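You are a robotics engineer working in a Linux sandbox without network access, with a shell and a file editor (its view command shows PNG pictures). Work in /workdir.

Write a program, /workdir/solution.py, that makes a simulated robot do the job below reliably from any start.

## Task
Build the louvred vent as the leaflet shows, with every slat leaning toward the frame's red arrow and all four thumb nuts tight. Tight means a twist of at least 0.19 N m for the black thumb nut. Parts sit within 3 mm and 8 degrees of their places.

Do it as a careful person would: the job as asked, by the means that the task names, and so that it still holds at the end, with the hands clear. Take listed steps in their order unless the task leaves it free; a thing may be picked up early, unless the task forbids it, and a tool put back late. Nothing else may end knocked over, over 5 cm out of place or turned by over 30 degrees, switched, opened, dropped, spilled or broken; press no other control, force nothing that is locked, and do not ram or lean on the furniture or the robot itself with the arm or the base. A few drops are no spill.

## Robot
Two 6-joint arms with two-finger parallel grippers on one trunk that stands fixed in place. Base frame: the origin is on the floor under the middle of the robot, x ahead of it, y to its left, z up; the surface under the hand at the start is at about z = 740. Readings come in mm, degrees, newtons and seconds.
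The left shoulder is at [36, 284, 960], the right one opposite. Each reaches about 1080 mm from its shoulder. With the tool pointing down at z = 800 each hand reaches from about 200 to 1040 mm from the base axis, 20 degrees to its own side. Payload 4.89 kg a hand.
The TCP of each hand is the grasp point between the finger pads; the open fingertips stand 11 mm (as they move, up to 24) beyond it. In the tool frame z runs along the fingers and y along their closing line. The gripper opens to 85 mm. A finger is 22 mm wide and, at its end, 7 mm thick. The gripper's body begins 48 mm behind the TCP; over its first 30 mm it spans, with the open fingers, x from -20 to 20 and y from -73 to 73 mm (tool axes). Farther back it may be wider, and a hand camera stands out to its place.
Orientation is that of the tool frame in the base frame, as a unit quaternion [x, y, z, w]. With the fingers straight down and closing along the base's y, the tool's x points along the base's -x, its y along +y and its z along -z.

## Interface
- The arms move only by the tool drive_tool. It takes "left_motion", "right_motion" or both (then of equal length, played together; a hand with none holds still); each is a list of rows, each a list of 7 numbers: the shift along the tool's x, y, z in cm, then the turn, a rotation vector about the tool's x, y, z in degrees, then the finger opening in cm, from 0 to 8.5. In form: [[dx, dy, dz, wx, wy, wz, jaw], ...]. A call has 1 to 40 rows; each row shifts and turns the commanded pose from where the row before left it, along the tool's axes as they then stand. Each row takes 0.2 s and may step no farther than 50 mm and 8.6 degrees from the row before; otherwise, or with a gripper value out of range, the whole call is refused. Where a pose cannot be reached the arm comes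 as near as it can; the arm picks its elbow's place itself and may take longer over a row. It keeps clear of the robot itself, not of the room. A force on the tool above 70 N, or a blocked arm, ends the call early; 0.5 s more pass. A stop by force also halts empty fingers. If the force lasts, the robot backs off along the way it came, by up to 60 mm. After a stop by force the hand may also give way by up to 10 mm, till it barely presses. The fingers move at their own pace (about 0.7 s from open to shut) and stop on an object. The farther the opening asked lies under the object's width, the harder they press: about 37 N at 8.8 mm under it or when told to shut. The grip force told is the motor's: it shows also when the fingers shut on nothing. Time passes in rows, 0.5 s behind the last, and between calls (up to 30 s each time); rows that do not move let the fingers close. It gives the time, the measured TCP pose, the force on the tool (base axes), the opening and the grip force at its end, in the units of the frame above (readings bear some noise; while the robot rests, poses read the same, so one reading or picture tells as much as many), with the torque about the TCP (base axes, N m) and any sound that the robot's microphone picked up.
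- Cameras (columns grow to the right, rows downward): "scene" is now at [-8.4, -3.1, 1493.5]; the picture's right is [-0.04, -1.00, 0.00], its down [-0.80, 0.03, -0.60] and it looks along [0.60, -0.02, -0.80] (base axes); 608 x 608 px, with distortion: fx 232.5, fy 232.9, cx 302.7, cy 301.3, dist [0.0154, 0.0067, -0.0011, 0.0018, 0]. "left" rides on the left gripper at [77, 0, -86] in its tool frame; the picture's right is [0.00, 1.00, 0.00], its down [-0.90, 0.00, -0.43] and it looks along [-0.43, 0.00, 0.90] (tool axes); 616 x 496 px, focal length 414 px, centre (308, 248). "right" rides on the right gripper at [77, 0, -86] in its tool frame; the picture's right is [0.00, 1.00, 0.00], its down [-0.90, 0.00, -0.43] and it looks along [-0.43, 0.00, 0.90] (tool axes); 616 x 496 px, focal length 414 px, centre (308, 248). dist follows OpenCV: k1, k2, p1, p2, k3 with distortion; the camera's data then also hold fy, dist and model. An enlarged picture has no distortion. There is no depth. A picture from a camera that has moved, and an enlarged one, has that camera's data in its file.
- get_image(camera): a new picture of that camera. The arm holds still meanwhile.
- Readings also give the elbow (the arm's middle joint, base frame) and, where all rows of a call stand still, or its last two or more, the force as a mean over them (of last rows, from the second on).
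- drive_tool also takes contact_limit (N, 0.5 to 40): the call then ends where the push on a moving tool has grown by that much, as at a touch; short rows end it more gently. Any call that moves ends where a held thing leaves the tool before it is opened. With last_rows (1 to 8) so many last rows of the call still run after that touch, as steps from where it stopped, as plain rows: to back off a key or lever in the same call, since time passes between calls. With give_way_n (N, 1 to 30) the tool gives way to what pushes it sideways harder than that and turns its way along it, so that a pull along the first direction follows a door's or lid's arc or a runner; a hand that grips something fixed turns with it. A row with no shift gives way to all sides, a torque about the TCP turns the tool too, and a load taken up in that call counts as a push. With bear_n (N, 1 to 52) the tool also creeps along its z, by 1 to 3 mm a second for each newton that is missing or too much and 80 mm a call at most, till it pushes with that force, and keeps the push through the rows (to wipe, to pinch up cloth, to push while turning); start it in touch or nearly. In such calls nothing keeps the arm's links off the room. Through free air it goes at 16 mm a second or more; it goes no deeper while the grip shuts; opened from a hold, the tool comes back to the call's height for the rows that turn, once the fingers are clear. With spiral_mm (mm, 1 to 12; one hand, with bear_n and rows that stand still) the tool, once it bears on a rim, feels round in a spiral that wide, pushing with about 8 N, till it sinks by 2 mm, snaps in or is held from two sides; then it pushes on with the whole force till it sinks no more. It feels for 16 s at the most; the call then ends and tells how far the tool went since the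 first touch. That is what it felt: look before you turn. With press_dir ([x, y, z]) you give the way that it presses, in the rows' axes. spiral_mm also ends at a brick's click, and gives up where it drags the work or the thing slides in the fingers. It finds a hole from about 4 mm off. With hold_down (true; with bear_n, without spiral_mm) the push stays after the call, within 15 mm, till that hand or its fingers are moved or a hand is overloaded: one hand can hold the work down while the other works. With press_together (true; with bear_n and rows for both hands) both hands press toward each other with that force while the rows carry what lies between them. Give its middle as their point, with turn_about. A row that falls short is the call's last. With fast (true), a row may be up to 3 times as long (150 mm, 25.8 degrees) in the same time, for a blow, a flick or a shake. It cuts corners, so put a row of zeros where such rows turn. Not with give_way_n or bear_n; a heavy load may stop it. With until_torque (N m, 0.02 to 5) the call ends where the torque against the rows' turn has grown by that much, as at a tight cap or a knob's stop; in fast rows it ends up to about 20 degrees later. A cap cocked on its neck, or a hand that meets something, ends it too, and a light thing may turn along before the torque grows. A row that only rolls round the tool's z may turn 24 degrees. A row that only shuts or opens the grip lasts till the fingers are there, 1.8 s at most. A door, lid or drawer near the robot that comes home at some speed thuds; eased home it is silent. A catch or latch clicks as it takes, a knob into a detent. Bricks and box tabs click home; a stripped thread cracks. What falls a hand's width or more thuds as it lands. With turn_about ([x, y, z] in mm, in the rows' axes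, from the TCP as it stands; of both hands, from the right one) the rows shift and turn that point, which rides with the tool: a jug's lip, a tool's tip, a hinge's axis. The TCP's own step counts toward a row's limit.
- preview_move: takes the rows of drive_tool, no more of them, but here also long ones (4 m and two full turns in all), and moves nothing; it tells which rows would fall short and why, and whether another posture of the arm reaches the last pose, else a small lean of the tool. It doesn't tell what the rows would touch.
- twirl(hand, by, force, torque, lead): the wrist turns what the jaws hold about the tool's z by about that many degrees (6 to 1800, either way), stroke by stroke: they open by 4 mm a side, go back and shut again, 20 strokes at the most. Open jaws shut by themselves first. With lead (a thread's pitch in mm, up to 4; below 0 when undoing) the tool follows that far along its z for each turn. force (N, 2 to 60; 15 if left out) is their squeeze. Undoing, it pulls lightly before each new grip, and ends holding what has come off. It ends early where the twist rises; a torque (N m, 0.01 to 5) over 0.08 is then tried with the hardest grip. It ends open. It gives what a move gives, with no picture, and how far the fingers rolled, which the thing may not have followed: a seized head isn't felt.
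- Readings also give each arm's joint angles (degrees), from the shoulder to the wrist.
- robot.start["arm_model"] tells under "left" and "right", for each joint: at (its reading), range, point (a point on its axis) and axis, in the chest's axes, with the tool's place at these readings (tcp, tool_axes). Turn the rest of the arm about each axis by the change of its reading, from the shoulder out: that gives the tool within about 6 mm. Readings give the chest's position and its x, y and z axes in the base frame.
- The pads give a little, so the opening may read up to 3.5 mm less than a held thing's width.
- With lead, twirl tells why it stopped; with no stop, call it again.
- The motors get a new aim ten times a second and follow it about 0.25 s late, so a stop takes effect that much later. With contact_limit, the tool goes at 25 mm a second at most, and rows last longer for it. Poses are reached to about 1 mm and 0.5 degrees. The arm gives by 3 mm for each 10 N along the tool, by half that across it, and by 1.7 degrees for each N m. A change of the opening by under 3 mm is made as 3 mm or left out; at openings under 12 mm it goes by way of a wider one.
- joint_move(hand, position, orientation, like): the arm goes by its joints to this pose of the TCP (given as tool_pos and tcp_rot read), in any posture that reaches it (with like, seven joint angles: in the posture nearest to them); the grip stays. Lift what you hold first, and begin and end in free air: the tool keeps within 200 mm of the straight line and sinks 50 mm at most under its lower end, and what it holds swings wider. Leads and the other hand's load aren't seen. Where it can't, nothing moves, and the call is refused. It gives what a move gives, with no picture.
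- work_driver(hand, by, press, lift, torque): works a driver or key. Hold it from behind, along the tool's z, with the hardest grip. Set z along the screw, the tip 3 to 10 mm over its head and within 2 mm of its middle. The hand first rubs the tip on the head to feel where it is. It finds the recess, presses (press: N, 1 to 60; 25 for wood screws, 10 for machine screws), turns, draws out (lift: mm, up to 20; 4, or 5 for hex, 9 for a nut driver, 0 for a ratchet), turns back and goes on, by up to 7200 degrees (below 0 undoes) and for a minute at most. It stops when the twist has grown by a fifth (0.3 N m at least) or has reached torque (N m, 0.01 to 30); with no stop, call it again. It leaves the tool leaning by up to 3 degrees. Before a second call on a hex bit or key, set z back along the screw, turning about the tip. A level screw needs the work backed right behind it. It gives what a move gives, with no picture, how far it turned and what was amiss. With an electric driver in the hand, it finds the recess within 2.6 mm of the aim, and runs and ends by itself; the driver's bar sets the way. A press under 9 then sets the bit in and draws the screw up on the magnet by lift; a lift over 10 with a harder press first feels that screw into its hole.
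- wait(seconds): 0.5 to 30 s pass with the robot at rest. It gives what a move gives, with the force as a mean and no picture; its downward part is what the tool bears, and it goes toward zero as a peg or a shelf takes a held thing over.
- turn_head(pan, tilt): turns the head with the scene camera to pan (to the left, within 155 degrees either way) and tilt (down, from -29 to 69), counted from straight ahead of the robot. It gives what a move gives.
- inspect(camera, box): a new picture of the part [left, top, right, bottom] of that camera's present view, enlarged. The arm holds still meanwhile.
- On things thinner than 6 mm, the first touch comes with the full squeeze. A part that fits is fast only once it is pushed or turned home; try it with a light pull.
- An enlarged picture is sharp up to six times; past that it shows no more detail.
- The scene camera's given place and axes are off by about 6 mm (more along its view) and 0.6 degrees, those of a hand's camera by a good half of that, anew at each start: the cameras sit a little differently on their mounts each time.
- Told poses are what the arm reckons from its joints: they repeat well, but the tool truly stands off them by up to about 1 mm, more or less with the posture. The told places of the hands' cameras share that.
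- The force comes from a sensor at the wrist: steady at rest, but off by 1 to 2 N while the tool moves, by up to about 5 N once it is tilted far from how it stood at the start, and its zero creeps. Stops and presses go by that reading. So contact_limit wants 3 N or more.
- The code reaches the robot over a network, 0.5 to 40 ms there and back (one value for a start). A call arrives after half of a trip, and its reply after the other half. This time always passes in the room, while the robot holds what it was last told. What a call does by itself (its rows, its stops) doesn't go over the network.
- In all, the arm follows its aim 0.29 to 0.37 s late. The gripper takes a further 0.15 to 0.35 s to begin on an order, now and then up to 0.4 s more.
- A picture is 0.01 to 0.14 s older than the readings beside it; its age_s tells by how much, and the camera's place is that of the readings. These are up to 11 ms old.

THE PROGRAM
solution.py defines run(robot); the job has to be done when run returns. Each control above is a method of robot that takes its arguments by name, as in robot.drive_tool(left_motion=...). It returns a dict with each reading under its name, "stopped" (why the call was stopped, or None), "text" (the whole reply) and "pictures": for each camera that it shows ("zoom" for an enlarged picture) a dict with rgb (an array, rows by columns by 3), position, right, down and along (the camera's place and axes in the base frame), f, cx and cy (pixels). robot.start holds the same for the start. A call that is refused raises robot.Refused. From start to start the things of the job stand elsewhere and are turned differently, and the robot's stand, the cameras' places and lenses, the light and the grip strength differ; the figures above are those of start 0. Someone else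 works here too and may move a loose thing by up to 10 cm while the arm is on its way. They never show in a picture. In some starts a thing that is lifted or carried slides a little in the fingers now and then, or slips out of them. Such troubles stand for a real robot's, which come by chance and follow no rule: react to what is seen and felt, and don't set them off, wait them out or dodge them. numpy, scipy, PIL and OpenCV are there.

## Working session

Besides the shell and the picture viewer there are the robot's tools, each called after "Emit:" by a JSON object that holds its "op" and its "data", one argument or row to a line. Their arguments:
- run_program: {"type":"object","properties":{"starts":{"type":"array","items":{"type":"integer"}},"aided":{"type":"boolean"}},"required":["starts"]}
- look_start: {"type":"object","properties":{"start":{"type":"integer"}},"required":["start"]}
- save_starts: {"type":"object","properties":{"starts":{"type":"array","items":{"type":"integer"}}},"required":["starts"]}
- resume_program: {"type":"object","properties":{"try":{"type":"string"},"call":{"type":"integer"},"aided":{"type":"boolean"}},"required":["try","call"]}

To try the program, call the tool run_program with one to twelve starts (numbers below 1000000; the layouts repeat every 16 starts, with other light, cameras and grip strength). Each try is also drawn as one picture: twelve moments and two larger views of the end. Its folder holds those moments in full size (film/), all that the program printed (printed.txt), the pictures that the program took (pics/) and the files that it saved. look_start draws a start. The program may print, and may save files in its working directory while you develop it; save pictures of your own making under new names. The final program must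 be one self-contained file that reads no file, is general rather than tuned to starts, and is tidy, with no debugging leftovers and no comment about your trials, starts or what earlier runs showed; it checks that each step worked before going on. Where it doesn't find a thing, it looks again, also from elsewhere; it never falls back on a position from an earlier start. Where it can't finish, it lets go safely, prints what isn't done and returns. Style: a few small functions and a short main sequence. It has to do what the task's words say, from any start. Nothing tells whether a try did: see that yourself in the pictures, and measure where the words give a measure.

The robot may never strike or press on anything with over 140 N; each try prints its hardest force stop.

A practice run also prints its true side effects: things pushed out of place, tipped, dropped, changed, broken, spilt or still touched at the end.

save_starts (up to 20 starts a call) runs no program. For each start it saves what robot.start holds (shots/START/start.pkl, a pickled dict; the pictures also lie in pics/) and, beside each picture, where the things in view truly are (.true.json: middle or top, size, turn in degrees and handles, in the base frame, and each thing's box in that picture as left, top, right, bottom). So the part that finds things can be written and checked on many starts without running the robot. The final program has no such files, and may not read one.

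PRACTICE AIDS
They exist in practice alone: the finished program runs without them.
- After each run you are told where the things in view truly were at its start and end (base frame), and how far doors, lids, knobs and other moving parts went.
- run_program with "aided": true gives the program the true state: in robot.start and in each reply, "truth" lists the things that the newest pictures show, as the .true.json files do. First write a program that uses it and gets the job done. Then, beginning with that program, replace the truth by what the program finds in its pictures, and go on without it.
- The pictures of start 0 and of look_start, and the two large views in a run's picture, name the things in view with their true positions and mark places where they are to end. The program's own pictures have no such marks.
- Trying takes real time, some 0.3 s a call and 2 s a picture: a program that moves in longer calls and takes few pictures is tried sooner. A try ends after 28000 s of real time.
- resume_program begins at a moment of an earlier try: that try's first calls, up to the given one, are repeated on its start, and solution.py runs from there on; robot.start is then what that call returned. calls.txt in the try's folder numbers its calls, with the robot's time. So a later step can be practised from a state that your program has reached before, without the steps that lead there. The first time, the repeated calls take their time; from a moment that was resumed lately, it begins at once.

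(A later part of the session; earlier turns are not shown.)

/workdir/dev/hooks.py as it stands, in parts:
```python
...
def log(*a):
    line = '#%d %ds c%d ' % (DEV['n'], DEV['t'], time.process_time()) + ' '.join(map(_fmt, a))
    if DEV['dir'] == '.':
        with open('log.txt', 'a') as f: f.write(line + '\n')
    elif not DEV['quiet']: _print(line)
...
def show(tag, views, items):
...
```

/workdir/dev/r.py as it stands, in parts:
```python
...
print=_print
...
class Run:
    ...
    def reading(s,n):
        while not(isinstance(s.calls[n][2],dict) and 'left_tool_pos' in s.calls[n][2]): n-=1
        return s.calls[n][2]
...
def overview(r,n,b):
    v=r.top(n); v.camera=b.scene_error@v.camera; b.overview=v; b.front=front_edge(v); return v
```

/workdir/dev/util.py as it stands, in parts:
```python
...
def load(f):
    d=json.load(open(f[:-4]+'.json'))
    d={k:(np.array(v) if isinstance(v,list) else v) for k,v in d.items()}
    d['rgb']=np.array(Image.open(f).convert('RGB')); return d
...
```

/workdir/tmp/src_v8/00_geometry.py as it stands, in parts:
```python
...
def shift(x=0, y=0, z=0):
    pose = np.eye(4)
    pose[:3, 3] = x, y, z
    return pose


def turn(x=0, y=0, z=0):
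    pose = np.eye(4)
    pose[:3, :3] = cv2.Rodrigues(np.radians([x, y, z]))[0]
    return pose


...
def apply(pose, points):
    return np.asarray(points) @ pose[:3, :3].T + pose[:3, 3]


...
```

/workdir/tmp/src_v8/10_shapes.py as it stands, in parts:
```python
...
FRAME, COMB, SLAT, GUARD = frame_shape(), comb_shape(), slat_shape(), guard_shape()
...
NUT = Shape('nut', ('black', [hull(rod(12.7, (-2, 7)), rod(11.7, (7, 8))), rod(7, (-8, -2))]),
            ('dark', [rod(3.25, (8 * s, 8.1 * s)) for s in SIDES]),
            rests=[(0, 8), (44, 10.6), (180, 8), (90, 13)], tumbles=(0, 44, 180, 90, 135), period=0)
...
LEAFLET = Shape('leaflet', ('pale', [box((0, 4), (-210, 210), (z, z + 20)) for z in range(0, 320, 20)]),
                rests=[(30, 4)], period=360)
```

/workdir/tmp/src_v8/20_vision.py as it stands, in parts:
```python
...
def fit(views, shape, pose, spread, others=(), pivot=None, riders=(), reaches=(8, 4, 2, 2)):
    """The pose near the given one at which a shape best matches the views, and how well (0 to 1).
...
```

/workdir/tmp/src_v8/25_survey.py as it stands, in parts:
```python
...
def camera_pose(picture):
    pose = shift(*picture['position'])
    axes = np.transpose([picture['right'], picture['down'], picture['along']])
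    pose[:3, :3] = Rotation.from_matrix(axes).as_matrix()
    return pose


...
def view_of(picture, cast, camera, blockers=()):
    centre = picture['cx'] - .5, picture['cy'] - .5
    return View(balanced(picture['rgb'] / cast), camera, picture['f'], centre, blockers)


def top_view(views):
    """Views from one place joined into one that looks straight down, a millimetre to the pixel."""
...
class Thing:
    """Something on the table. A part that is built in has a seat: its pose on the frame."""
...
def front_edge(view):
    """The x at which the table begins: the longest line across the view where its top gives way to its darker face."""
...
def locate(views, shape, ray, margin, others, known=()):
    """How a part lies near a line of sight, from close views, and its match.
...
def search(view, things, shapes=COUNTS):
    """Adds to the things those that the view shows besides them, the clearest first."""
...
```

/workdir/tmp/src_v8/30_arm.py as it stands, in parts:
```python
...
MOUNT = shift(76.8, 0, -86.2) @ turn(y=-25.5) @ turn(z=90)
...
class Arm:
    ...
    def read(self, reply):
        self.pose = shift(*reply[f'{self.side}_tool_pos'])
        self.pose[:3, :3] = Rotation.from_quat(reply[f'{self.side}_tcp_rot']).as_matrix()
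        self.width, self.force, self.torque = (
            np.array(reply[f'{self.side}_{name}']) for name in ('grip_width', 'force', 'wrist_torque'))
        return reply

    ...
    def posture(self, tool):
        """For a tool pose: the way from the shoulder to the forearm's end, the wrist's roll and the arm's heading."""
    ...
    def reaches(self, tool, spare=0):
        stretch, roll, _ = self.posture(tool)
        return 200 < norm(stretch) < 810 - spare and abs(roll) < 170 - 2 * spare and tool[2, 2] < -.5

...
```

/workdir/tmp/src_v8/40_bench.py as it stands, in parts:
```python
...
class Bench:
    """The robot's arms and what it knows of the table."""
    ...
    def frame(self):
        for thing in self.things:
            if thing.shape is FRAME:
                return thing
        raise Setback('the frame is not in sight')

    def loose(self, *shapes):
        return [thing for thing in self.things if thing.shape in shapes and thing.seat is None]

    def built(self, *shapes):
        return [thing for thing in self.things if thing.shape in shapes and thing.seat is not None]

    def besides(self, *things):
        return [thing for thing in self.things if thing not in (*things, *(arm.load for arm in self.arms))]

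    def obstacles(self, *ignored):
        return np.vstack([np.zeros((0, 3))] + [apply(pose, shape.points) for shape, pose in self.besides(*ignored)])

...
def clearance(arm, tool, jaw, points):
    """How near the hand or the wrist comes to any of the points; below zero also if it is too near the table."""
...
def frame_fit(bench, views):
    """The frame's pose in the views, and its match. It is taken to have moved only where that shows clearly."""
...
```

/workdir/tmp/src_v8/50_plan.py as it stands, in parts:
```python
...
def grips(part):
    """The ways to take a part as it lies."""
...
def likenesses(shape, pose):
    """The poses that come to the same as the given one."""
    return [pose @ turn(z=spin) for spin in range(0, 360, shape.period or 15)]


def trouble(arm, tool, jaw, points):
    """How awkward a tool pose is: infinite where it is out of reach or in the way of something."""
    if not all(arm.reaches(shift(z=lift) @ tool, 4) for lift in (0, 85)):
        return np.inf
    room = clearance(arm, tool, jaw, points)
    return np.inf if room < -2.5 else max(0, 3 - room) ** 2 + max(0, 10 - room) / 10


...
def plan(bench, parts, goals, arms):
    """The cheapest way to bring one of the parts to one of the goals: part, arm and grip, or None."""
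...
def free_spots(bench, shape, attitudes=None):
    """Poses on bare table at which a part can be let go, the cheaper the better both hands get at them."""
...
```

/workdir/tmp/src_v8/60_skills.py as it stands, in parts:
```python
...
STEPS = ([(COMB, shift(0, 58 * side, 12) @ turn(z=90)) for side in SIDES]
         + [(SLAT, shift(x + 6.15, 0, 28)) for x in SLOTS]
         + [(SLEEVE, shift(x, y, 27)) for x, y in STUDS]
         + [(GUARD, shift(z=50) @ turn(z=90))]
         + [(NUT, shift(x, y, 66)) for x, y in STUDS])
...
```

View /workdir/tmp/m.png

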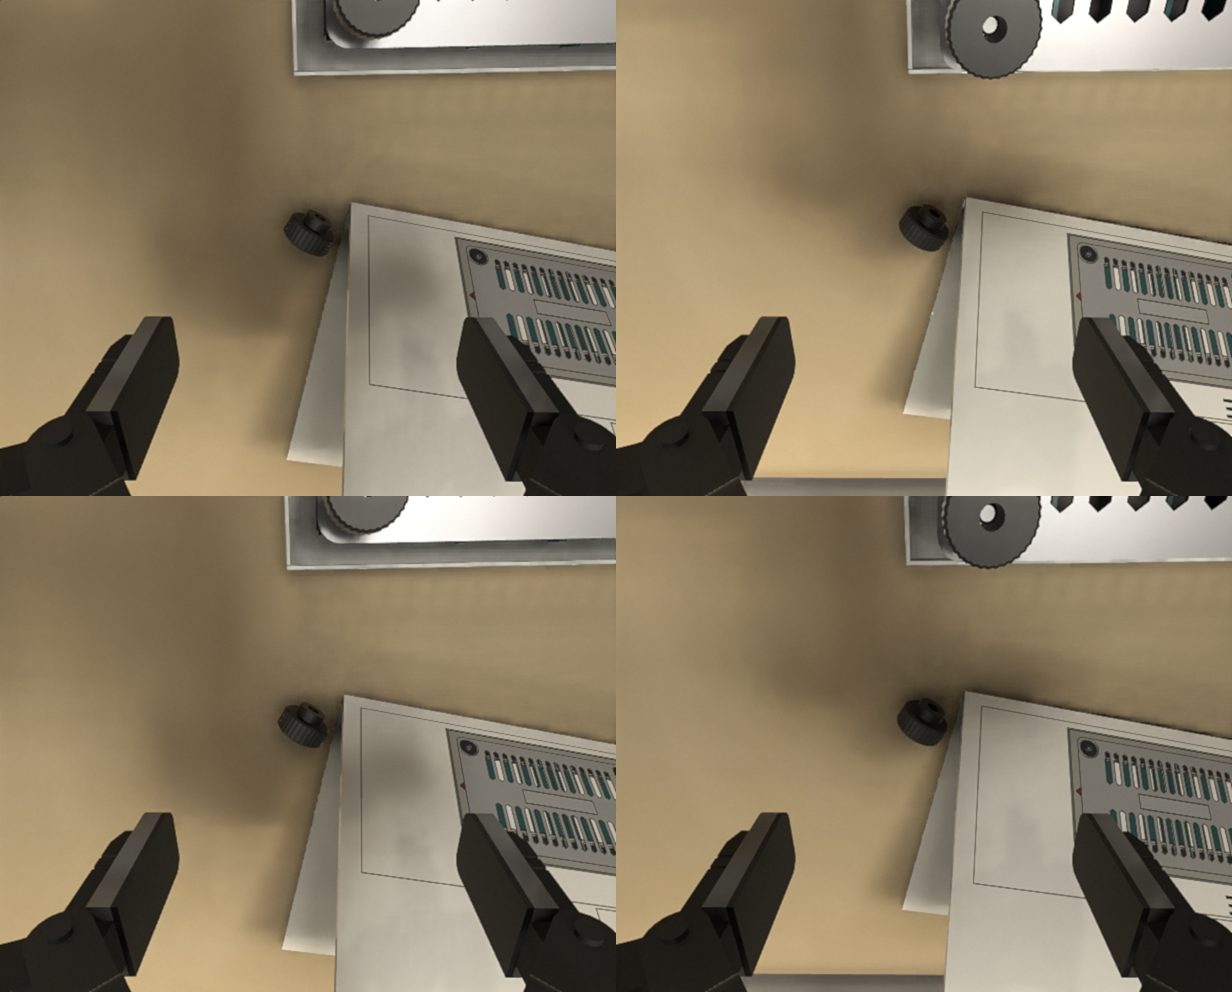

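```bash
cd /workdir; cat dev/v.py; cat dev/t24.py; cat dev/mkresume.py; cat runs/033_start2008/pics/861_right.json; cat runs/033_start2008/pics/857_zoom.json; cat dev/x2.py
```

```text
import sys,glob,time,os
sys.path.insert(0,'/workdir'); sys.path.insert(0,'/workdir/dev')
for f in sorted(glob.glob('/workdir/src/*.py')): exec(compile(open(f).read(),f,'exec'))
from dat import *
from mont import mont
from PIL import Image
np.set_printoptions(precision=2, suppress=True, linewidth=170)
KIND={'frame':FRAME,'comb':COMB,'slat':SLAT,'guard':GUARD,'sleeve':SLEEVE,'nut':NUT}
def tpose(t):
    n=t['name'].split()[-1]
    P=shift(*t['centre'])@turn(z=t['yaw'])@turn(y=t['tilt'])
    if n in('frame','guard'): P[2,3]=t['foot_top_z'][0]
    if n in('comb','guard'): P=P@turn(z=90)
    return KIND[n],P
def campose(p):
    C=np.eye(4); C[:3,:3]=np.array([p['right'],p['down'],p['along']]).T; C[:3,3]=p['position']
    u,_,vt=np.linalg.svd(C[:3,:3]); C[:3,:3]=u@vt; return C
def hview(e,mount=MOUNT):
    p=pic(e); tool=campose(p)@inv(MOUNT); tool[:3,3]=e['pose'][:3,3]; w=e['width']
    v=View(p['rgb'],tool@mount,p['f'],(p['cx']-.5,p['cy']-.5),[(pads_shape(w),tool),(hand_shape(w),tool)]); v.tool=tool; v.width=w
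    return v
def draw(view,items,scale=2,crop=None,others=()):
    im=cv2.resize(view.rgb.clip(0,255).astype('u1'),None,fx=scale,fy=scale,interpolation=cv2.INTER_CUBIC); allp=[]
    for shape,pose in items:
        for tint,pts,out in outline(view,shape,pose,others):
            px=view.pixels(apply(inv(view.camera)@pose,pts)); allp.append(px)
            for u,v in (px+.5)*scale-.5: cv2.circle(im,(int(round(u)),int(round(v))),0 if scale<3 else 1,(255,0,255),-1)
    if crop is not None and allp:
        a=np.vstack(allp); c=(a.min(0)+a.max(0))/2*scale
        im=cv2.getRectSubPix(im,(crop,crop) if np.isscalar(crop) else crop,(int(c[0])+.5,int(c[1])+.5))
    return Image.fromarray(im)

def nudged(pose,step):
    m=turn(*step[3:])@pose; m[:3,3]=pose[:3,3]+step[:3]; return m
def desc(shape,P):
    r=inv(level(P))@P
    return '%-7s %s yaw %6.1f tilt %6.1f pitch %5.1f'%(shape.name,P[:3,3].round(1),turn_of(level(P))[2],np.degrees(np.arctan2(r[0,2],r[2,2])),np.degrees(np.arcsin(r[2,1])))
from r import *
for a in sys.argv[1:]:
    s,n=a.split(':'); n=int(n); r=Run(s); b=r.bench(n,True); overview(r,n,b)
    shape,seat=empty_seats(b)[0]; print('==',a,shape.name)
    for p in b.loose(shape): log(p)
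    t=time.process_time()
    seats=[(0,p) for p in likenesses(shape,b.frame.pose@seat)]; fs=free_spots(b,shape); t1=time.process_time()
    for arm in b.arms:
        if arm.load:
            c,g=best_goal(arm,shape,arm.hold,fs,b.obstacles()); log('held',arm.hold[:3,3],c,g is not None and Thing(shape,g))
    for p in b.loose(shape):
        t2=time.process_time(); w=plan(b,[p],seats+fs,b.arms); print('   %.1fs'%(time.process_time()-t2))
        if w:
            c,g=best_goal(w[1],shape,w[2].hold,seats+fs,b.obstacles(p)); log('   goal',c,Thing(shape,g),tool_for(shape,g,w[2].hold)[:3,2])
    print('free spots %.1fs'%(t1-t))
# mkresume.py run:n ... -> xr.py with the states embedded
from r import *
import base64, zlib
out={}
for a in sys.argv[1:]:
    s,n=a.split(':'); n=int(n); r=Run(s); P=r.start_pictures()
    out[round(r.reading(n)['time_s'])]=(r.states[n],{k:cast_of(p) for k,p in P.items()},{k:v for k,v in r.reading(n).items() if k!='truth'},n)
    print(a,r.calls[n][0],r.reading(n)['time_s'])
open('xr.py','w').write('''

# ---- dev: resume
import base64, zlib, pickle
_saved = pickle.loads(zlib.decompress(base64.b64decode(%r)))
_binit = Bench.__init__
def _binit2(self, robot):
    global cast_of
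    st, casts, reading, n = _saved[min(_saved, key=lambda t: abs(t - robot.start['time_s']))]
    robot.start = dict(robot.start, pictures=casts); cast_of = lambda c: c
    _binit(self, robot); _restore(self, st)
    if _LIMIT:
        keep = len(STEPS) - len(empty_seats(self)) + _LIMIT; del STEPS[keep:]
Bench.__init__ = _binit2
_LIMIT = 1
undone = lambda bench: [shape.name for shape, _ in empty_seats(bench)]
tighten = lambda bench, nut: None
'''%base64.b64encode(zlib.compress(pickle.dumps(out))))
{"position": [842.8, -318.0, 933.6], "right": [-0.0058, 1.0, 0.0003], "down": [0.8292, 0.0046, 0.559], "along": [0.559, 0.0036, -0.8292], "f": 413.9, "cx": 308.0, "cy": 248.0, "age_s": 0.039}{"position": [-3.3, -0.0, 1500.6], "right": [-0.0007, -1.0, 0.0], "down": [-0.7428, 0.0005, -0.6695], "along": [0.6695, -0.0005, -0.7428], "f": 1316.6, "cx": -489.9, "cy": 157.2, "age_s": 0.031}

# ---- dev: forced drops on the way. 200s: some of all parts; 300s: combs only; 400s: slats only; 500s: sleeves, guard, nuts
import os, re
START = int((re.findall(r'start(\d+)', os.getcwd()) or [0])[-1])
ODDS = {2: {COMB: .3, SLAT: .2, SLEEVE: .3, GUARD: .3, NUT: .3}, 3: {COMB: 1}, 4: {SLAT: .7}, 5: {SLEEVE: .6, GUARD: 1, NUT: .6}}.get(START // 100, {})
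if START // 100 == 3: del STEPS[2:]
if START // 100 == 4: del STEPS[10:]
_rng = np.random.default_rng(START + 1000); _dropped = []; _due = []
_pick = pick
def pick(bench, arm, part, grip, views):
    _pick(bench, arm, part, grip, views)
    step = len(empty_seats(bench)); _due.clear()
    if _dropped.count(step) < (3 if START // 100 == 3 else 1):
        _dropped.append(step)
        if _rng.random() < ODDS.get(part.shape, 0): _due.append(part)
_drive = Arm.drive
def _drive2(arm, steps, **limits):
    if arm.load in _due and len(steps) > 7 and not limits:
        _due.clear(); row = int(len(steps) * _rng.uniform(.25, 1.0))
        _drive(arm, steps[:row])
        log('FORCED DROP', arm.load.shape.name, row, len(steps), (inv(DEV['bench'].frame.pose) @ arm.pose @ arm.hold)[:3, 3])
        arm.grip(float(arm.width + 14)); arm.grip(0)
        return 'forced drop'
    return _drive(arm, steps, **limits)
Arm.drive = _drive2
if ODDS:
    tighten = lambda bench, nut: setattr(nut, 'tight', True)
    undone = lambda bench: [shape.name for shape, _ in empty_seats(bench)]
```

```bash
cd /workdir/dev; cat > fb.py <<'E'
# bench from the pictures of a final-build run (no saved states)
from r import *
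def fpic(run,n):
    f=glob.glob(f'/workdir/runs/{run}/pics/{n:03d}_*.png')[0] if isinstance(n,int) else f'/workdir/runs/{run}/pics/000_{n}.png'
    return dict(json.load(open(f[:-3]+'json')),rgb=cv2.imread(f)[...,::-1].copy())
def fbench(run,tile0,frame,nbuilt):
    r=Run('031_start1014')
    class R: start=dict(r.reading(0),pictures={k:fpic(run,k) for k in('scene','left','right')})
    b=Bench(R()); v=top_view([view_of(p,b.cast,camera_pose(p)) for p in [fpic(run,tile0+i) for i in range(7)]])
    b.things=[Thing(FRAME,frame)]
    for shape,seat in STEPS[:nbuilt]:
        t=Thing(shape,frame@seat); t.seat=seat; b.things.append(t)
    pose,m=frame_fit(b,[v]); b.scene_error=frame@inv(pose); v.camera=b.scene_error@v.camera
    b.overview=v; b.front=front_edge(v); search(v,b.things)
    for a in b.arms: a.pose=a.home
    return b
def fview(b,run,n,side):
    p=fpic(run,n); arm=b.arms[side=='right']; tool=camera_pose(p)@inv(MOUNT)
    return view_of(p,arm.cast,camera_pose(p),[(s(85),tool) for s in(pads_shape,hand_shape)])
E
cat > t41.py <<'E'
from fb import *
run='033_start2008'
b=fbench(run,851,shift(793,-199,740)@turn(z=-89),18)
for t in b.things: t.seat is None and log(t)
nut=b.loose(NUT)[0]; views=[fview(b,run,n,'right') for n in(859,861)]
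nut.pose,m=locate(views,NUT,(b.overview.camera[:3,3],nut.pose[:3,3]),12,b.besides(nut),[nut.pose]); log(nut,m,nut.pose[:3,2])
show('nut',views,[nut,b.loose(LEAFLET)[0]])
pts=b.obstacles(nut); arm=b.arms[1]
for g in sorted(grips(nut),key=lambda g:g.cost)[:60]:
    print(round(g.cost,1),g.tool[:3,2],g.tool[:3,1],g.jaw,[arm.reaches(shift(z=l)@g.tool,4) for l in(0,85)],round(norm(arm.posture(g.tool)[0])),round(arm.posture(g.tool)[1]),round(clearance(arm,g.tool,g.jaw,pts),1))
pickle.dump([(t.shape.name,t.pose,t.seat) for t in b.things],open('../tmp/b2008.pkl','wb'))
E
export OMP_NUM_THREADS=1 PYTHONPATH=.:$PYTHONPATH; python t41.py
```

```text
#0 0s c5 frame [ 793. -199.  740.] yaw -89.0 tilt 0.0 pitch 0.0
#0 0s c5 leaflet [ 960.8 -100.7  744. ] yaw 157.9 tilt 30.0 pitch -0.0 m0.54
#0 0s c5 pin plate [ 639.  -461.1  740. ] yaw -0.1 tilt 0.0 pitch 0.0 m0.52
#0 0s c5 nut [ 897.9 -331.9  748. ] yaw -0.1 tilt -0.0 pitch -0.0 m0.77
#0 0s c8 nut [ 832.2 -313.3  796.7] yaw -102.9 tilt 90.0 pitch 0.0 m0.77 -0.00 [-0.22 -0.97  0.  ]
0.2 [-0.  0. -1.] [ 0.97 -0.22 -0.  ] 37 [np.True_, np.True_] 674 -101 -3.0
0.2 [-0.  0. -1.] [-0.97  0.22  0.  ] 37 [np.True_, np.True_] 674 79 -3.2
1.2 [-0.  0. -1.] [ 0.97 -0.22 -0.  ] 33 [np.True_, np.True_] 674 -101 -3.1
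1.2 [-0.  0. -1.] [-0.97  0.22  0.  ] 33 [np.True_, np.True_] 674 79 -3.2
1.7 [ 0.06  0.25 -0.97] [ 0.97 -0.22 -0.  ] 37 [np.True_, np.True_] 651 -96 -2.4
1.7 [ 0.06  0.25 -0.97] [-0.97  0.22  0.  ] 37 [np.True_, np.True_] 651 84 -2.4
1.7 [-0.06 -0.25 -0.97] [ 0.97 -0.22 -0.  ] 37 [np.True_, np.True_] 700 -106 -8.1
1.7 [-0.06 -0.25 -0.97] [-0.97  0.22  0.  ] 37 [np.True_, np.True_] 700 74 -6.8
2.7 [ 0.06  0.25 -0.97] [ 0.97 -0.22 -0.  ] 33 [np.True_, np.True_] 651 -96 -2.8
2.7 [ 0.06  0.25 -0.97] [-0.97  0.22  0.  ] 33 [np.True_, np.True_] 651 84 -2.8
2.7 [-0.06 -0.25 -0.97] [ 0.97 -0.22 -0.  ] 33 [np.True_, np.True_] 700 -106 -8.1
2.7 [-0.06 -0.25 -0.97] [-0.97  0.22  0.  ] 33 [np.True_, np.True_] 700 74 -6.8
2.9 [ 0.25 -0.06 -0.97] [ 0.94 -0.21  0.26] 37 [np.True_, np.True_] 610 -101 -16.9
2.9 [ 0.25 -0.06 -0.97] [-0.94  0.21 -0.26] 37 [np.True_, np.True_] 610 79 -10.1
2.9 [-0.25  0.06 -0.97] [-0.94  0.21  0.26] 37 [np.True_, np.True_] 743 81 -3.2
2.9 [-0.25  0.06 -0.97] [ 0.94 -0.21 -0.26] 37 [np.True_, np.True_] 743 -99 -3.2
3.9 [ 0.25 -0.06 -0.97] [ 0.94 -0.21  0.26] 33 [np.True_, np.True_] 610 -101 -16.9
3.9 [ 0.25 -0.06 -0.97] [-0.94  0.21 -0.26] 33 [np.True_, np.True_] 610 79 -10.2
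3.9 [-0.25  0.06 -0.97] [-0.94  0.21  0.26] 33 [np.True_, np.True_] 743 81 -3.3
3.9 [-0.25  0.06 -0.97] [ 0.94 -0.21 -0.26] 33 [np.True_, np.True_] 743 -99 -3.3
4.4 [ 0.11  0.49 -0.87] [ 0.97 -0.22 -0.  ] 37 [np.True_, np.True_] 634 -91 -2.8
4.4 [ 0.11  0.49 -0.87] [-0.97  0.22  0.  ] 37 [np.True_, np.True_] 634 89 -2.8
4.4 [-0.11 -0.49 -0.87] [ 0.97 -0.22 -0.  ] 37 [np.True_, np.True_] 728 -112 -18.5
4.4 [-0.11 -0.49 -0.87] [-0.97  0.22  0.  ] 37 [np.True_, np.True_] 728 68 -18.8
4.8 [ 0.3   0.2  -0.93] [ 0.94 -0.21  0.26] 37 [np.True_, np.True_] 589 -96 -9.6
4.8 [ 0.3   0.2  -0.93] [-0.94  0.21 -0.26] 37 [np.True_, np.True_] 589 84 -3.3
4.8 [-0.19  0.31 -0.93] [-0.94  0.21  0.26] 37 [np.True_, np.True_] 719 85 -3.2
4.8 [-0.19  0.31 -0.93] [ 0.94 -0.21 -0.26] 37 [np.True_, np.True_] 719 -95 -3.2
4.8 [ 0.19 -0.31 -0.93] [ 0.94 -0.21  0.26] 37 [np.True_, np.True_] 639 -107 -29.5
4.8 [ 0.19 -0.31 -0.93] [-0.94  0.21 -0.26] 37 [np.True_, np.True_] 639 73 -29.5
4.8 [-0.3  -0.2  -0.93] [-0.94  0.21  0.26] 37 [np.True_, np.True_] 766 76 -3.2
4.8 [-0.3  -0.2  -0.93] [ 0.94 -0.21 -0.26] 37 [np.True_, np.True_] 766 -104 -3.2
5.4 [ 0.11  0.49 -0.87] [ 0.97 -0.22 -0.  ] 33 [np.True_, np.True_] 634 -91 -3.0
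5.4 [ 0.11  0.49 -0.87] [-0.97  0.22  0.  ] 33 [np.True_, np.True_] 634 89 -3.0
5.4 [-0.11 -0.49 -0.87] [ 0.97 -0.22 -0.  ] 33 [np.True_, np.True_] 728 -112 -18.5
5.4 [-0.11 -0.49 -0.87] [-0.97  0.22  0.  ] 33 [np.True_, np.True_] 728 68 -18.8
5.8 [ 0.3   0.2  -0.93] [ 0.94 -0.21  0.26] 33 [np.True_, np.True_] 589 -96 -9.6
5.8 [ 0.3   0.2  -0.93] [-0.94  0.21 -0.26] 33 [np.True_, np.True_] 589 84 -3.1
5.8 [-0.19  0.31 -0.93] [-0.94  0.21  0.26] 33 [np.True_, np.True_] 719 85 -2.7
5.8 [-0.19  0.31 -0.93] [ 0.94 -0.21 -0.26] 33 [np.True_, np.True_] 719 -95 -2.7
5.8 [ 0.19 -0.31 -0.93] [ 0.94 -0.21  0.26] 33 [np.True_, np.True_] 639 -107 -29.5
5.8 [ 0.19 -0.31 -0.93] [-0.94  0.21 -0.26] 33 [np.True_, np.True_] 639 73 -29.5
5.8 [-0.3  -0.2  -0.93] [-0.94  0.21  0.26] 33 [np.True_, np.True_] 766 76 -3.2
5.8 [-0.3  -0.2  -0.93] [ 0.94 -0.21 -0.26] 33 [np.True_, np.True_] 766 -104 -3.2
6.7 [ 0.49 -0.11 -0.87] [ 0.84 -0.19  0.5 ] 37 [np.True_, np.True_] 558 -101 -20.2
6.7 [ 0.49 -0.11 -0.87] [-0.84  0.19 -0.5 ] 37 [np.True_, np.True_] 558 79 -20.2
6.7 [-0.49  0.11 -0.87] [-0.84  0.19  0.5 ] 37 [np.False_, np.False_] 812 82 -3.1
6.7 [-0.49  0.11 -0.87] [ 0.84 -0.19 -0.5 ] 37 [np.False_, np.False_] 812 -98 -3.1
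7.6 [ 0.49 -0.11 -0.87] [ 0.84 -0.19  0.5 ] 33 [np.True_, np.True_] 558 -101 -20.3
7.6 [ 0.49 -0.11 -0.87] [-0.84  0.19 -0.5 ] 33 [np.True_, np.True_] 558 79 -20.3
7.6 [-0.49  0.11 -0.87] [-0.84  0.19  0.5 ] 33 [np.False_, np.False_] 812 82 -3.1
7.6 [-0.49  0.11 -0.87] [ 0.84 -0.19 -0.5 ] 33 [np.False_, np.False_] 812 -98 -3.1
7.8 [ 0.33  0.44 -0.84] [ 0.94 -0.21  0.26] 37 [np.True_, np.True_] 577 -91 -3.2
7.8 [ 0.33  0.44 -0.84] [-0.94  0.21 -0.26] 37 [np.True_, np.True_] 577 89 -3.2
7.8 [-0.11  0.54 -0.84] [-0.94  0.21  0.26] 37 [np.True_, np.True_] 697 89 -1.8
7.8 [-0.11  0.54 -0.84] [ 0.94 -0.21 -0.26] 37 [np.True_, np.True_] 697 -91 -1.8
7.9 [ 0.11 -0.54 -0.84] [ 0.94 -0.21  0.26] 37 [np.True_, np.True_] 673 -115 -53.3
7.9 [ 0.11 -0.54 -0.84] [-0.94  0.21 -0.26] 37 [np.True_, np.True_] 673 65 -53.3
7.9 [-0.33 -0.44 -0.84] [-0.94  0.21  0.26] 37 [np.True_, np.True_] 788 71 -14.6
7.9 [-0.33 -0.44 -0.84] [ 0.94 -0.21 -0.26] 37 [np.True_, np.True_] 788 -109 -14.6
```

```bash
cd /workdir/dev; python - <<'E'
import re
s=open('fb.py').read()
s=s.replace("pose,m=frame_fit(b,[v]);","pose,m=max([fit([v],FRAME,shift(x,y)@frame,(9,9,.02,.02,.02,1.5),b.things[1:],riders=[(t.shape,t.seat) for t in b.built(GUARD,NUT) or b.built(COMB)],reaches=(16,8,4,2)) for x in(-40,-20,0,20,40) for y in(-15,0,15)],key=lambda f:f[1]); print('frame',m,(pose-frame)[:3,3]);")
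open('fb.py','w').write(s)
s=open('t41.py').read().replace("[:60]","[:400]").replace("    print(round(g.cost","    if arm.reaches(g.tool) or g.cost<2: print(round(g.cost").replace("arm.reaches(shift(z=l)@g.tool,4) for","int(arm.reaches(shift(z=l)@g.tool,4)) for").replace("for g in sorted(grips(nut)","for g in sorted([g for g in grips(nut) if g.jaw==33]")
open('t41.py','w').write(s)
E
export OMP_NUM_THREADS=1 PYTHONPATH=.:$PYTHONPATH; python t41.py | head -50
```

```text
frame 0.27908857303953866 [-24.46   3.13  -0.  ]
#0 0s c6 frame [ 793. -199.  740.] yaw -89.0 tilt 0.0 pitch 0.0
#0 0s c6 leaflet [978.3 -95.8 744. ] yaw 158.6 tilt 30.0 pitch -0.0 m0.52
#0 0s c6 pin plate [ 659.7 -459.9  740. ] yaw 0.6 tilt 0.0 pitch 0.0 m0.52
#0 0s c6 nut [ 939.5 -318.1  753. ] yaw -29.4 tilt 90.0 pitch -0.0 m0.80
#0 0s c7 nut [ 950.5 -316.7  751. ] yaw -30.1 tilt 90.0 pitch 0.0 m0.80 0.78 [ 0.87 -0.5   0.  ]
1.1 [ 0.  0. -1.] [0.5  0.87 0.  ] 33 [1, 1] 790 -28 10.1
1.1 [ 0.  0. -1.] [-0.5  -0.87 -0.  ] 33 [1, 1] 790 152 31.8
2.7 [ 0.22 -0.13 -0.97] [0.5  0.87 0.  ] 33 [1, 1] 738 -29 -13.5
2.7 [ 0.22 -0.13 -0.97] [-0.5  -0.87 -0.  ] 33 [1, 1] 738 151 11.5
4.3 [ 0.13  0.22 -0.97] [0.48 0.84 0.26] 33 [1, 1] 751 -25 11.5
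4.3 [ 0.13  0.22 -0.97] [-0.48 -0.84 -0.26] 33 [1, 1] 751 155 27.1
5.4 [ 0.43 -0.25 -0.87] [0.5  0.87 0.  ] 33 [1, 1] 698 -29 -25.0
5.4 [ 0.43 -0.25 -0.87] [-0.5  -0.87 -0.  ] 33 [1, 1] 698 151 -25.0
6.3 [ 0.35  0.09 -0.93] [0.48 0.84 0.26] 33 [1, 1] 701 -29 -11.8
6.3 [ 0.35  0.09 -0.93] [-0.48 -0.84 -0.26] 33 [1, 1] 701 151 7.7
6.3 [ 0.1  -0.35 -0.93] [-0.48 -0.84  0.26] 33 [1, 1] 779 149 21.5
6.3 [ 0.1  -0.35 -0.93] [ 0.48  0.84 -0.26] 33 [1, 1] 779 -31 -9.7
8.0 [ 0.25  0.43 -0.87] [0.43 0.75 0.5 ] 33 [1, 1] 719 -23 14.7
8.0 [ 0.25  0.43 -0.87] [-0.43 -0.75 -0.5 ] 33 [1, 1] 719 157 27.2
9.2 [ 0.61 -0.35 -0.71] [0.5  0.87 0.  ] 33 [1, 1] 677 -26 -70.2
9.2 [ 0.61 -0.35 -0.71] [-0.5  -0.87 -0.  ] 33 [1, 1] 677 154 -70.2
9.4 [ 0.54 -0.06 -0.84] [0.48 0.84 0.26] 33 [1, 1] 667 -32 -19.7
9.4 [ 0.54 -0.06 -0.84] [-0.48 -0.84 -0.26] 33 [1, 1] 667 148 -16.3
9.4 [ 0.32 -0.44 -0.84] [-0.48 -0.84  0.26] 33 [1, 1] 733 153 -35.4
9.4 [ 0.32 -0.44 -0.84] [ 0.48  0.84 -0.26] 33 [1, 1] 733 -27 -35.4
9.7 [ 0.02  0.55 -0.84] [0.43 0.75 0.5 ] 33 [1, 1] 780 -13 41.9
9.7 [ 0.02  0.55 -0.84] [-0.43 -0.75 -0.5 ] 33 [0, 0] 780 167 45.5
9.9 [ 0.47  0.29 -0.84] [0.43 0.75 0.5 ] 33 [1, 1] 673 -31 -7.2
9.9 [ 0.47  0.29 -0.84] [-0.43 -0.75 -0.5 ] 33 [1, 1] 673 149 7.8
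12.2 [ 0.7  -0.41 -0.59] [0.5  0.87 0.  ] 33 [1, 1] 675 -23 -9
12.2 [ 0.7  -0.41 -0.59] [-0.5  -0.87 -0.  ] 33 [1, 1] 675 157 -41.6
13.0 [ 0.22 -0.63 -0.75] [-0.43 -0.75  0.5 ] 33 [1, 1] 769 153 -31.9
13.0 [ 0.22 -0.63 -0.75] [ 0.43  0.75 -0.5 ] 33 [1, 1] 769 -27 -31.9
13.0 [ 0.65  0.12 -0.75] [0.43 0.75 0.5 ] 33 [1, 1] 643 -37 -21.4
13.0 [ 0.65  0.12 -0.75] [-0.43 -0.75 -0.5 ] 33 [1, 1] 643 143 -11.1
13.4 [ 0.7  -0.2  -0.68] [0.48 0.84 0.26] 33 [1, 1] 652 -33 -50.9
13.4 [ 0.7  -0.2  -0.68] [-0.48 -0.84 -0.26] 33 [1, 1] 652 147 -50.9
13.4 [ 0.52 -0.51 -0.68] [-0.48 -0.84  0.26] 33 [1, 1] 704 159 -78.0
13.4 [ 0.52 -0.51 -0.68] [ 0.48  0.84 -0.26] 33 [1, 1] 704 -21 -78.0
16.4 [ 0.78 -0.27 -0.57] [0.48 0.84 0.26] 33 [1, 1] 655 -32 -9
16.4 [ 0.78 -0.27 -0.57] [-0.48 -0.84 -0.26] 33 [1, 1] 655 148 -36.8
16.4 [ 0.62 -0.54 -0.57] [-0.48 -0.84  0.26] 33 [0, 0] 697 165 -57.7
16.4 [ 0.62 -0.54 -0.57] [ 0.48  0.84 -0.26] 33 [1, 1] 697 -15 -9
17.1 [ 0.43 -0.66 -0.61] [-0.43 -0.75  0.5 ] 33 [0, 0] 732 164 -76.6
17.1 [ 0.43 -0.66 -0.61] [ 0.43  0.75 -0.5 ] 33 [1, 1] 732 -16 -76.6
17.1 [ 0.79 -0.05 -0.61] [0.43 0.75 0.5 ] 33 [1, 1] 635 -40 -26.3
17.1 [ 0.79 -0.05 -0.61] [-0.43 -0.75 -0.5 ] 33 [1, 1] 635 140 -26.7
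20.1 [ 0.85 -0.15 -0.51] [0.43 0.75 0.5 ] 33 [1, 1] 642 -41 -9
20.1 [ 0.85 -0.15 -0.51] [-0.43 -0.75 -0.5 ] 33 [1, 1] 642 139 -9
```

```bash
cd /workdir/dev; cat > t42.py <<'E'
from fb import *
run='033_start2008'
b=fbench(run,851,shift(793,-199,740)@turn(z=-89),18)
nut=b.loose(NUT)[0]; print('front',b.front)
seats=[(0,p) for p in likenesses(NUT,b.frame.pose@STEPS[18][1])]; fs=free_spots(b,NUT); print(len(fs))
for ns in (859,861),(846,848),(833,835):
    views=[fview(b,run,n,'right') for n in ns]
    nut.pose,m=locate(views,NUT,(b.overview.camera[:3,3],nut.pose[:3,3]),12,b.besides(nut),[nut.pose]); log(nut,m,nut.pose[:3,2])
    w=plan(b,[nut],seats+fs,b.arms)
    for g in sorted(grips(nut),key=lambda g:g.cost)[:12]: print(round(g.cost,1),g.jaw,g.tool[:3,2],g.tool[:3,3],round(clearance(b.arms[1],g.tool,g.jaw,apply(nut.pose,NUT.points)),1),trouble(b.arms[1],g.tool,g.jaw,b.obstacles(nut)))
E
export OMP_NUM_THREADS=1 PYTHONPATH=.:$PYTHONPATH; python t42.py | head -50; ls ../runs/033_start2008/pics/*right.json | tail -40 | while read f; do echo $f $(cut -c1-130 $f); done
```

```text
frame 0.27908857303953866 [-24.46   3.13  -0.  ]
front 540.3505163949844
500
#0 0s c7 nut [ 950.5 -316.7  751. ] yaw -30.1 tilt 90.0 pitch 0.0 m0.80 0.78 [ 0.87 -0.5   0.  ]
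#0 0s c9 plan 67.46 [nut [ 950.5 -316.7  751. ] yaw -30.1 tilt 90.0 pitch 0.0 m0.80 right [ 3.    0.   16.84] [ 0.  0. -1.] [26 37 0.15 False]]
0.1 37 [ 0.  0. -1.] [ 953.06 -318.24  767.81] 5.8 0.0
0.1 37 [ 0.  0. -1.] [ 953.06 -318.24  767.81] 5.8 0.0
1.1 33 [ 0.  0. -1.] [ 953.06 -318.24  767.81] 3.8 0.0
1.1 33 [ 0.  0. -1.] [ 953.06 -318.24  767.81] 3.8 0.0
1.7 37 [-0.22  0.13 -0.97] [ 956.83 -320.43  767.23] 5.8 inf
1.7 37 [-0.22  0.13 -0.97] [ 956.83 -320.43  767.23] 5.8 inf
1.7 37 [ 0.22 -0.13 -0.97] [ 949.29 -316.06  767.23] 5.8 inf
1.7 37 [ 0.22 -0.13 -0.97] [ 949.29 -316.06  767.23] 5.8 0.0
2.7 33 [-0.22  0.13 -0.97] [ 956.83 -320.43  767.23] 3.8 inf
2.7 33 [-0.22  0.13 -0.97] [ 956.83 -320.43  767.23] 3.8 inf
2.7 33 [ 0.22 -0.13 -0.97] [ 949.29 -316.06  767.23] 3.8 inf
2.7 33 [ 0.22 -0.13 -0.97] [ 949.29 -316.06  767.23] 3.8 0.0
#0 0s c9 nut [ 950.4 -316.7  751. ] yaw -30.6 tilt 90.0 pitch 0.0 m0.80 0.75 [ 0.86 -0.51  0.  ]
#0 0s c10 plan 67.45 [nut [ 950.4 -316.7  751. ] yaw -30.6 tilt 90.0 pitch 0.0 m0.80 right [-3.    0.   16.84] [-0. -0. -1.] [26 37 0.15 False]]
0.1 37 [-0. -0. -1.] [ 953.01 -318.21  767.81] 5.8 0.004079946388549161
0.1 37 [-0. -0. -1.] [ 953.01 -318.21  767.81] 5.8 0.0
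1.1 33 [-0. -0. -1.] [ 953.01 -318.21  767.81] 3.8 0.004079946388549161
1.1 33 [-0. -0. -1.] [ 953.01 -318.21  767.81] 3.8 0.0
1.7 37 [-0.22  0.13 -0.97] [ 956.76 -320.43  767.24] 5.8 inf
1.7 37 [-0.22  0.13 -0.97] [ 956.76 -320.43  767.24] 5.8 inf
1.7 37 [ 0.22 -0.13 -0.97] [ 949.25 -316.    767.24] 5.8 inf
1.7 37 [ 0.22 -0.13 -0.97] [ 949.25 -316.    767.24] 5.8 0.0
2.7 33 [-0.22  0.13 -0.97] [ 956.76 -320.43  767.24] 3.8 inf
2.7 33 [-0.22  0.13 -0.97] [ 956.76 -320.43  767.24] 3.8 inf
2.7 33 [ 0.22 -0.13 -0.97] [ 949.25 -316.    767.24] 3.8 inf
2.7 33 [ 0.22 -0.13 -0.97] [ 949.25 -316.    767.24] 3.8 0.0
#0 0s c11 nut [ 950.5 -316.8  750.7] yaw -31.1 tilt 89.9 pitch 0.0 m0.80 0.76 [ 0.86 -0.52  0.  ]
#0 0s c12 plan 67.41 [nut [ 950.5 -316.8  750.7] yaw -31.1 tilt 89.9 pitch 0.0 m0.80 right [-3.   -0.   16.84] [ 0.  0. -1.] [26 37 0.15 False]]
0.1 37 [ 0.  0. -1.] [ 953.03 -318.36  767.5 ] 5.8 0.005706934465797531
0.1 37 [ 0.  0. -1.] [ 953.03 -318.36  767.5 ] 5.8 0.0
1.1 33 [ 0.  0. -1.] [ 953.03 -318.36  767.5 ] 3.8 0.005706934465797531
1.1 33 [ 0.  0. -1.] [ 953.03 -318.36  767.5 ] 3.8 0.0
1.7 37 [-0.22  0.13 -0.97] [ 956.76 -320.61  766.93] 5.8 inf
1.7 37 [-0.22  0.13 -0.97] [ 956.76 -320.61  766.93] 5.8 inf
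1.7 37 [ 0.22 -0.13 -0.97] [ 949.3  -316.11  766.93] 5.8 inf
1.7 37 [ 0.22 -0.13 -0.97] [ 949.3  -316.11  766.93] 5.8 0.0
2.7 33 [-0.22  0.13 -0.97] [ 956.76 -320.61  766.93] 3.8 inf
2.7 33 [-0.22  0.13 -0.97] [ 956.76 -320.61  766.93] 3.8 inf
2.7 33 [ 0.22 -0.13 -0.97] [ 949.3  -316.11  766.93] 3.8 inf
2.7 33 [ 0.22 -0.13 -0.97] [ 949.3  -316.11  766.93] 3.8 0.0
../runs/033_start2008/pics/549_right.json {"position": [534.6, -425.7, 929.1], "right": [0.8641, 0.5032, -0.0026], "down": [0.4552, -0.7792, 0.4308], "along": [0.2148, -0.3
../runs/033_start2008/pics/556_right.json {"position": [733.1, -172.9, 939.8], "right": [-0.9998, -0.0196, -0.0059], "down": [-0.0203, 0.9021, 0.431], "along": [-0.0032, 0.
../runs/033_start2008/pics/564_right.json {"position": [734.3, -126.5, 1013.1], "right": [-0.9998, -0.0204, 0.0073], "down": [-0.0185, 0.9774, 0.2105], "along": [-0.0114, 0
../runs/033_start2008/pics/566_right.json {"position": [735.0, -202.2, 988.5], "right": [-0.9998, -0.022, -0.0016], "down": [-0.0191, 0.8308, 0.5562], "along": [-0.0109, 0.
../runs/033_start2008/pics/568_right.json {"position": [586.0, -325.6, 955.3], "right": [-0.9111, 0.412, -0.0013], "down": [0.4026, 0.8908, 0.2108], "along": [0.088, 0.1915
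../runs/033_start2008/pics/570_right.json {"position": [555.9, -394.3, 930.6], "right": [-0.912, 0.4101, 0.0044], "down": [0.3436, 0.7579, 0.5545], "along": [0.2241, 0.5073
../runs/033_start2008/pics/573_right.json {"position": [557.7, -231.9, 929.1], "right": [0.8621, 0.5067, 0.0042], "down": [0.4563, -0.7797, 0.4288], "along": [0.2205, -0.36
../runs/033_start2008/pics/580_right.json {"position": [852.8, -378.8, 939.1], "right": [-0.9999, -0.0162, -0.0033], "down": [-0.0162, 0.9048, 0.4256], "along": [-0.0039, 0
../runs/033_start2008/pics/587_right.json {"position": [852.6, -333.1, 1014.1], "right": [-0.9998, -0.022, -0.0025], "down": [-0.0221, 0.9775, 0.2098], "along": [-0.0021, 0
../runs/033_start2008/pics/589_right.json {"position": [854.6, -407.6, 987.9], "right": [-0.9998, -0.0212, 0.003], "down": [-0.016, 0.8283, 0.5601], "along": [-0.0144, 0.55
../runs/033_start2008/pics/591_right.json {"position": [555.8, -160.9, 955.2], "right": [-0.7688, 0.6395, 0.0029], "down": [0.6257, 0.7514, 0.2097], "along": [0.132, 0.1629
../runs/033_start2008/pics/593_right.json {"position": [507.0, -220.4, 929.9], "right": [-0.7684, 0.64, 0.0025], "down": [0.5321, 0.6368, 0.5581], "along": [0.3555, 0.4301,
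../runs/033_start2008/pics/595_right.json {"position": [552.7, -64.1, 927.9], "right": [0.9655, 0.2604, 0.0027], "down": [0.2336, -0.8707, 0.4326], "along": [0.1149, -0.417
../runs/033_start2008/pics/607_right.json {"position": [618.7, -235.8, 1046.0], "right": [-0.2178, 0.976, 0.0035], "down": [0.9551, 0.2124, 0.2066], "along": [0.2008, 0.048
../runs/033_start2008/pics/609_right.json {"position": [516.4, -257.4, 1010.9], "right": [-0.2181, 0.9759, 0.0003], "down": [0.8082, 0.1804, 0.5606], "along": [0.547, 0.122
../runs/033_start2008/pics/620_right.json {"position": [681.9, -470.8, 954.8], "right": [-0.3434, 0.9392, 0.0006], "down": [0.9207, 0.3364, 0.1981], "along": [0.1859, 0.068
../runs/033_start2008/pics/622_right.json {"position": [608.9, -496.4, 929.5], "right": [-0.3426, 0.9395, 0.0021], "down": [0.7764, 0.2819, 0.5638], "along": [0.529, 0.1948
../runs/033_start2008/pics/624_right.json {"position": [635.6, -417.6, 934.3], "right": [0.4934, 0.8698, -0.0047], "down": [0.7868, -0.444, 0.4288], "along": [0.3708, -0.21
../runs/033_start2008/pics/634_right.json {"position": [682.2, -401.5, 1046.8], "right": [-0.4845, 0.8748, 0.0013], "down": [0.8558, 0.4736, 0.2081], "along": [0.1815, 0.10
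../runs/033_start2008/pics/636_right.json {"position": [592.0, -452.6, 1011.4], "right": [-0.4835, 0.8753, 0.0024], "down": [0.7263, 0.3997, 0.5592], "along": [0.4885, 0.27
../runs/033_start2008/pics/647_right.json {"position": [559.6, -197.6, 957.9], "right": [0.172, 0.9851, 0.0036], "down": [0.9625, -0.1688, 0.2126], "along": [0.2101, -0.033
../runs/033_start2008/pics/649_right.json {"position": [486.4, -185.4, 931.3], "right": [0.1733, 0.9849, -0.0031], "down": [0.8198, -0.1425, 0.5547], "along": [0.5459, -0.0
../runs/033_start2008/pics/651_right.json {"position": [502.4, -253.9, 917.6], "right": [0.4973, -0.8675, -0.0054], "down": [-0.7619, -0.4337, -0.4811], "along": [0.415, 0.
../runs/033_start2008/pics/695_right.json {"position": [725.1, -87.2, 926.3], "right": [-0.0011, 0.8797, 0.4756], "down": [0.9471, 0.1535, -0.2818], "along": [-0.3209, 0.45
../runs/033_start2008/pics/768_right.json {"position": [874.6, -322.7, 950.0], "right": [0.0194, 0.9994, 0.0268], "down": [0.9136, -0.0287, 0.4055], "along": [0.406, 0.0167
../runs/033_start2008/pics/770_right.json {"position": [841.2, -317.0, 934.9], "right": [0.0171, 0.9998, 0.0017], "down": [0.83, -0.0152, 0.5575], "along": [0.5575, -0.0082
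../runs/033_start2008/pics/781_right.json {"position": [875.0, -323.8, 945.9], "right": [-0.0072, 0.9997, 0.0221], "down": [0.9168, -0.0023, 0.3995], "along": [0.3994, 0.02
../runs/033_start2008/pics/783_right.json {"position": [842.6, -320.0, 933.5], "right": [0.0002, 1.0, 0.0043], "down": [0.8294, -0.0026, 0.5586], "along": [0.5586, 0.0035,
../runs/033_start2008/pics/794_right.json {"position": [876.6, -324.8, 949.1], "right": [-0.0029, 0.9998, 0.0223], "down": [0.9155, -0.0063, 0.4024], "along": [0.4024, 0.02
../runs/033_start2008/pics/796_right.json {"position": [842.0, -320.3, 933.6], "right": [-0.0096, 1.0, 0.0049], "down": [0.8292, 0.0053, 0.559], "along": [0.5589, 0.0094, -
../runs/033_start2008/pics/807_right.json {"position": [876.1, -326.0, 946.8], "right": [0.0012, 0.9998, 0.02], "down": [0.9144, -0.0092, 0.4048], "along": [0.4049, 0.0178,
../runs/033_start2008/pics/809_right.json {"position": [843.2, -319.9, 934.7], "right": [-0.0005, 1.0, 0.0034], "down": [0.8318, -0.0015, 0.5551], "along": [0.5551, 0.0032,
../runs/033_start2008/pics/820_right.json {"position": [877.4, -325.5, 947.4], "right": [-0.0032, 0.9997, 0.0244], "down": [0.9163, -0.0069, 0.4004], "along": [0.4005, 0.02
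../runs/033_start2008/pics/822_right.json {"position": [843.4, -321.1, 933.4], "right": [-0.0056, 1.0, 0.0082], "down": [0.8302, 0.0001, 0.5575], "along": [0.5574, 0.0099,
../runs/033_start2008/pics/833_right.json {"position": [875.3, -325.0, 947.7], "right": [0.0038, 0.9997, 0.023], "down": [0.9166, -0.0127, 0.3997], "along": [0.3999, 0.0196
../runs/033_start2008/pics/835_right.json {"position": [843.2, -319.0, 934.2], "right": [0.0018, 1.0, 0.0037], "down": [0.8308, -0.0036, 0.5566], "along": [0.5566, 0.0021,
../runs/033_start2008/pics/846_right.json {"position": [874.7, -323.2, 947.8], "right": [-0.0014, 0.9998, 0.0203], "down": [0.9174, -0.0068, 0.3978], "along": [0.3978, 0.01
../runs/033_start2008/pics/848_right.json {"position": [841.0, -319.2, 935.3], "right": [-0.0068, 1.0, 0.0028], "down": [0.8298, 0.004, 0.5581], "along": [0.5581, 0.0061, -
../runs/033_start2008/pics/859_right.json {"position": [874.4, -322.0, 951.1], "right": [-0.0029, 0.9995, 0.0314], "down": [0.915, -0.01, 0.4034], "along": [0.4036, 0.03, -
../runs/033_start2008/pics/861_right.json {"position": [842.8, -318.0, 933.6], "right": [-0.0058, 1.0, 0.0003], "down": [0.8292, 0.0046, 0.559], "along": [0.559, 0.0036, -0
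```

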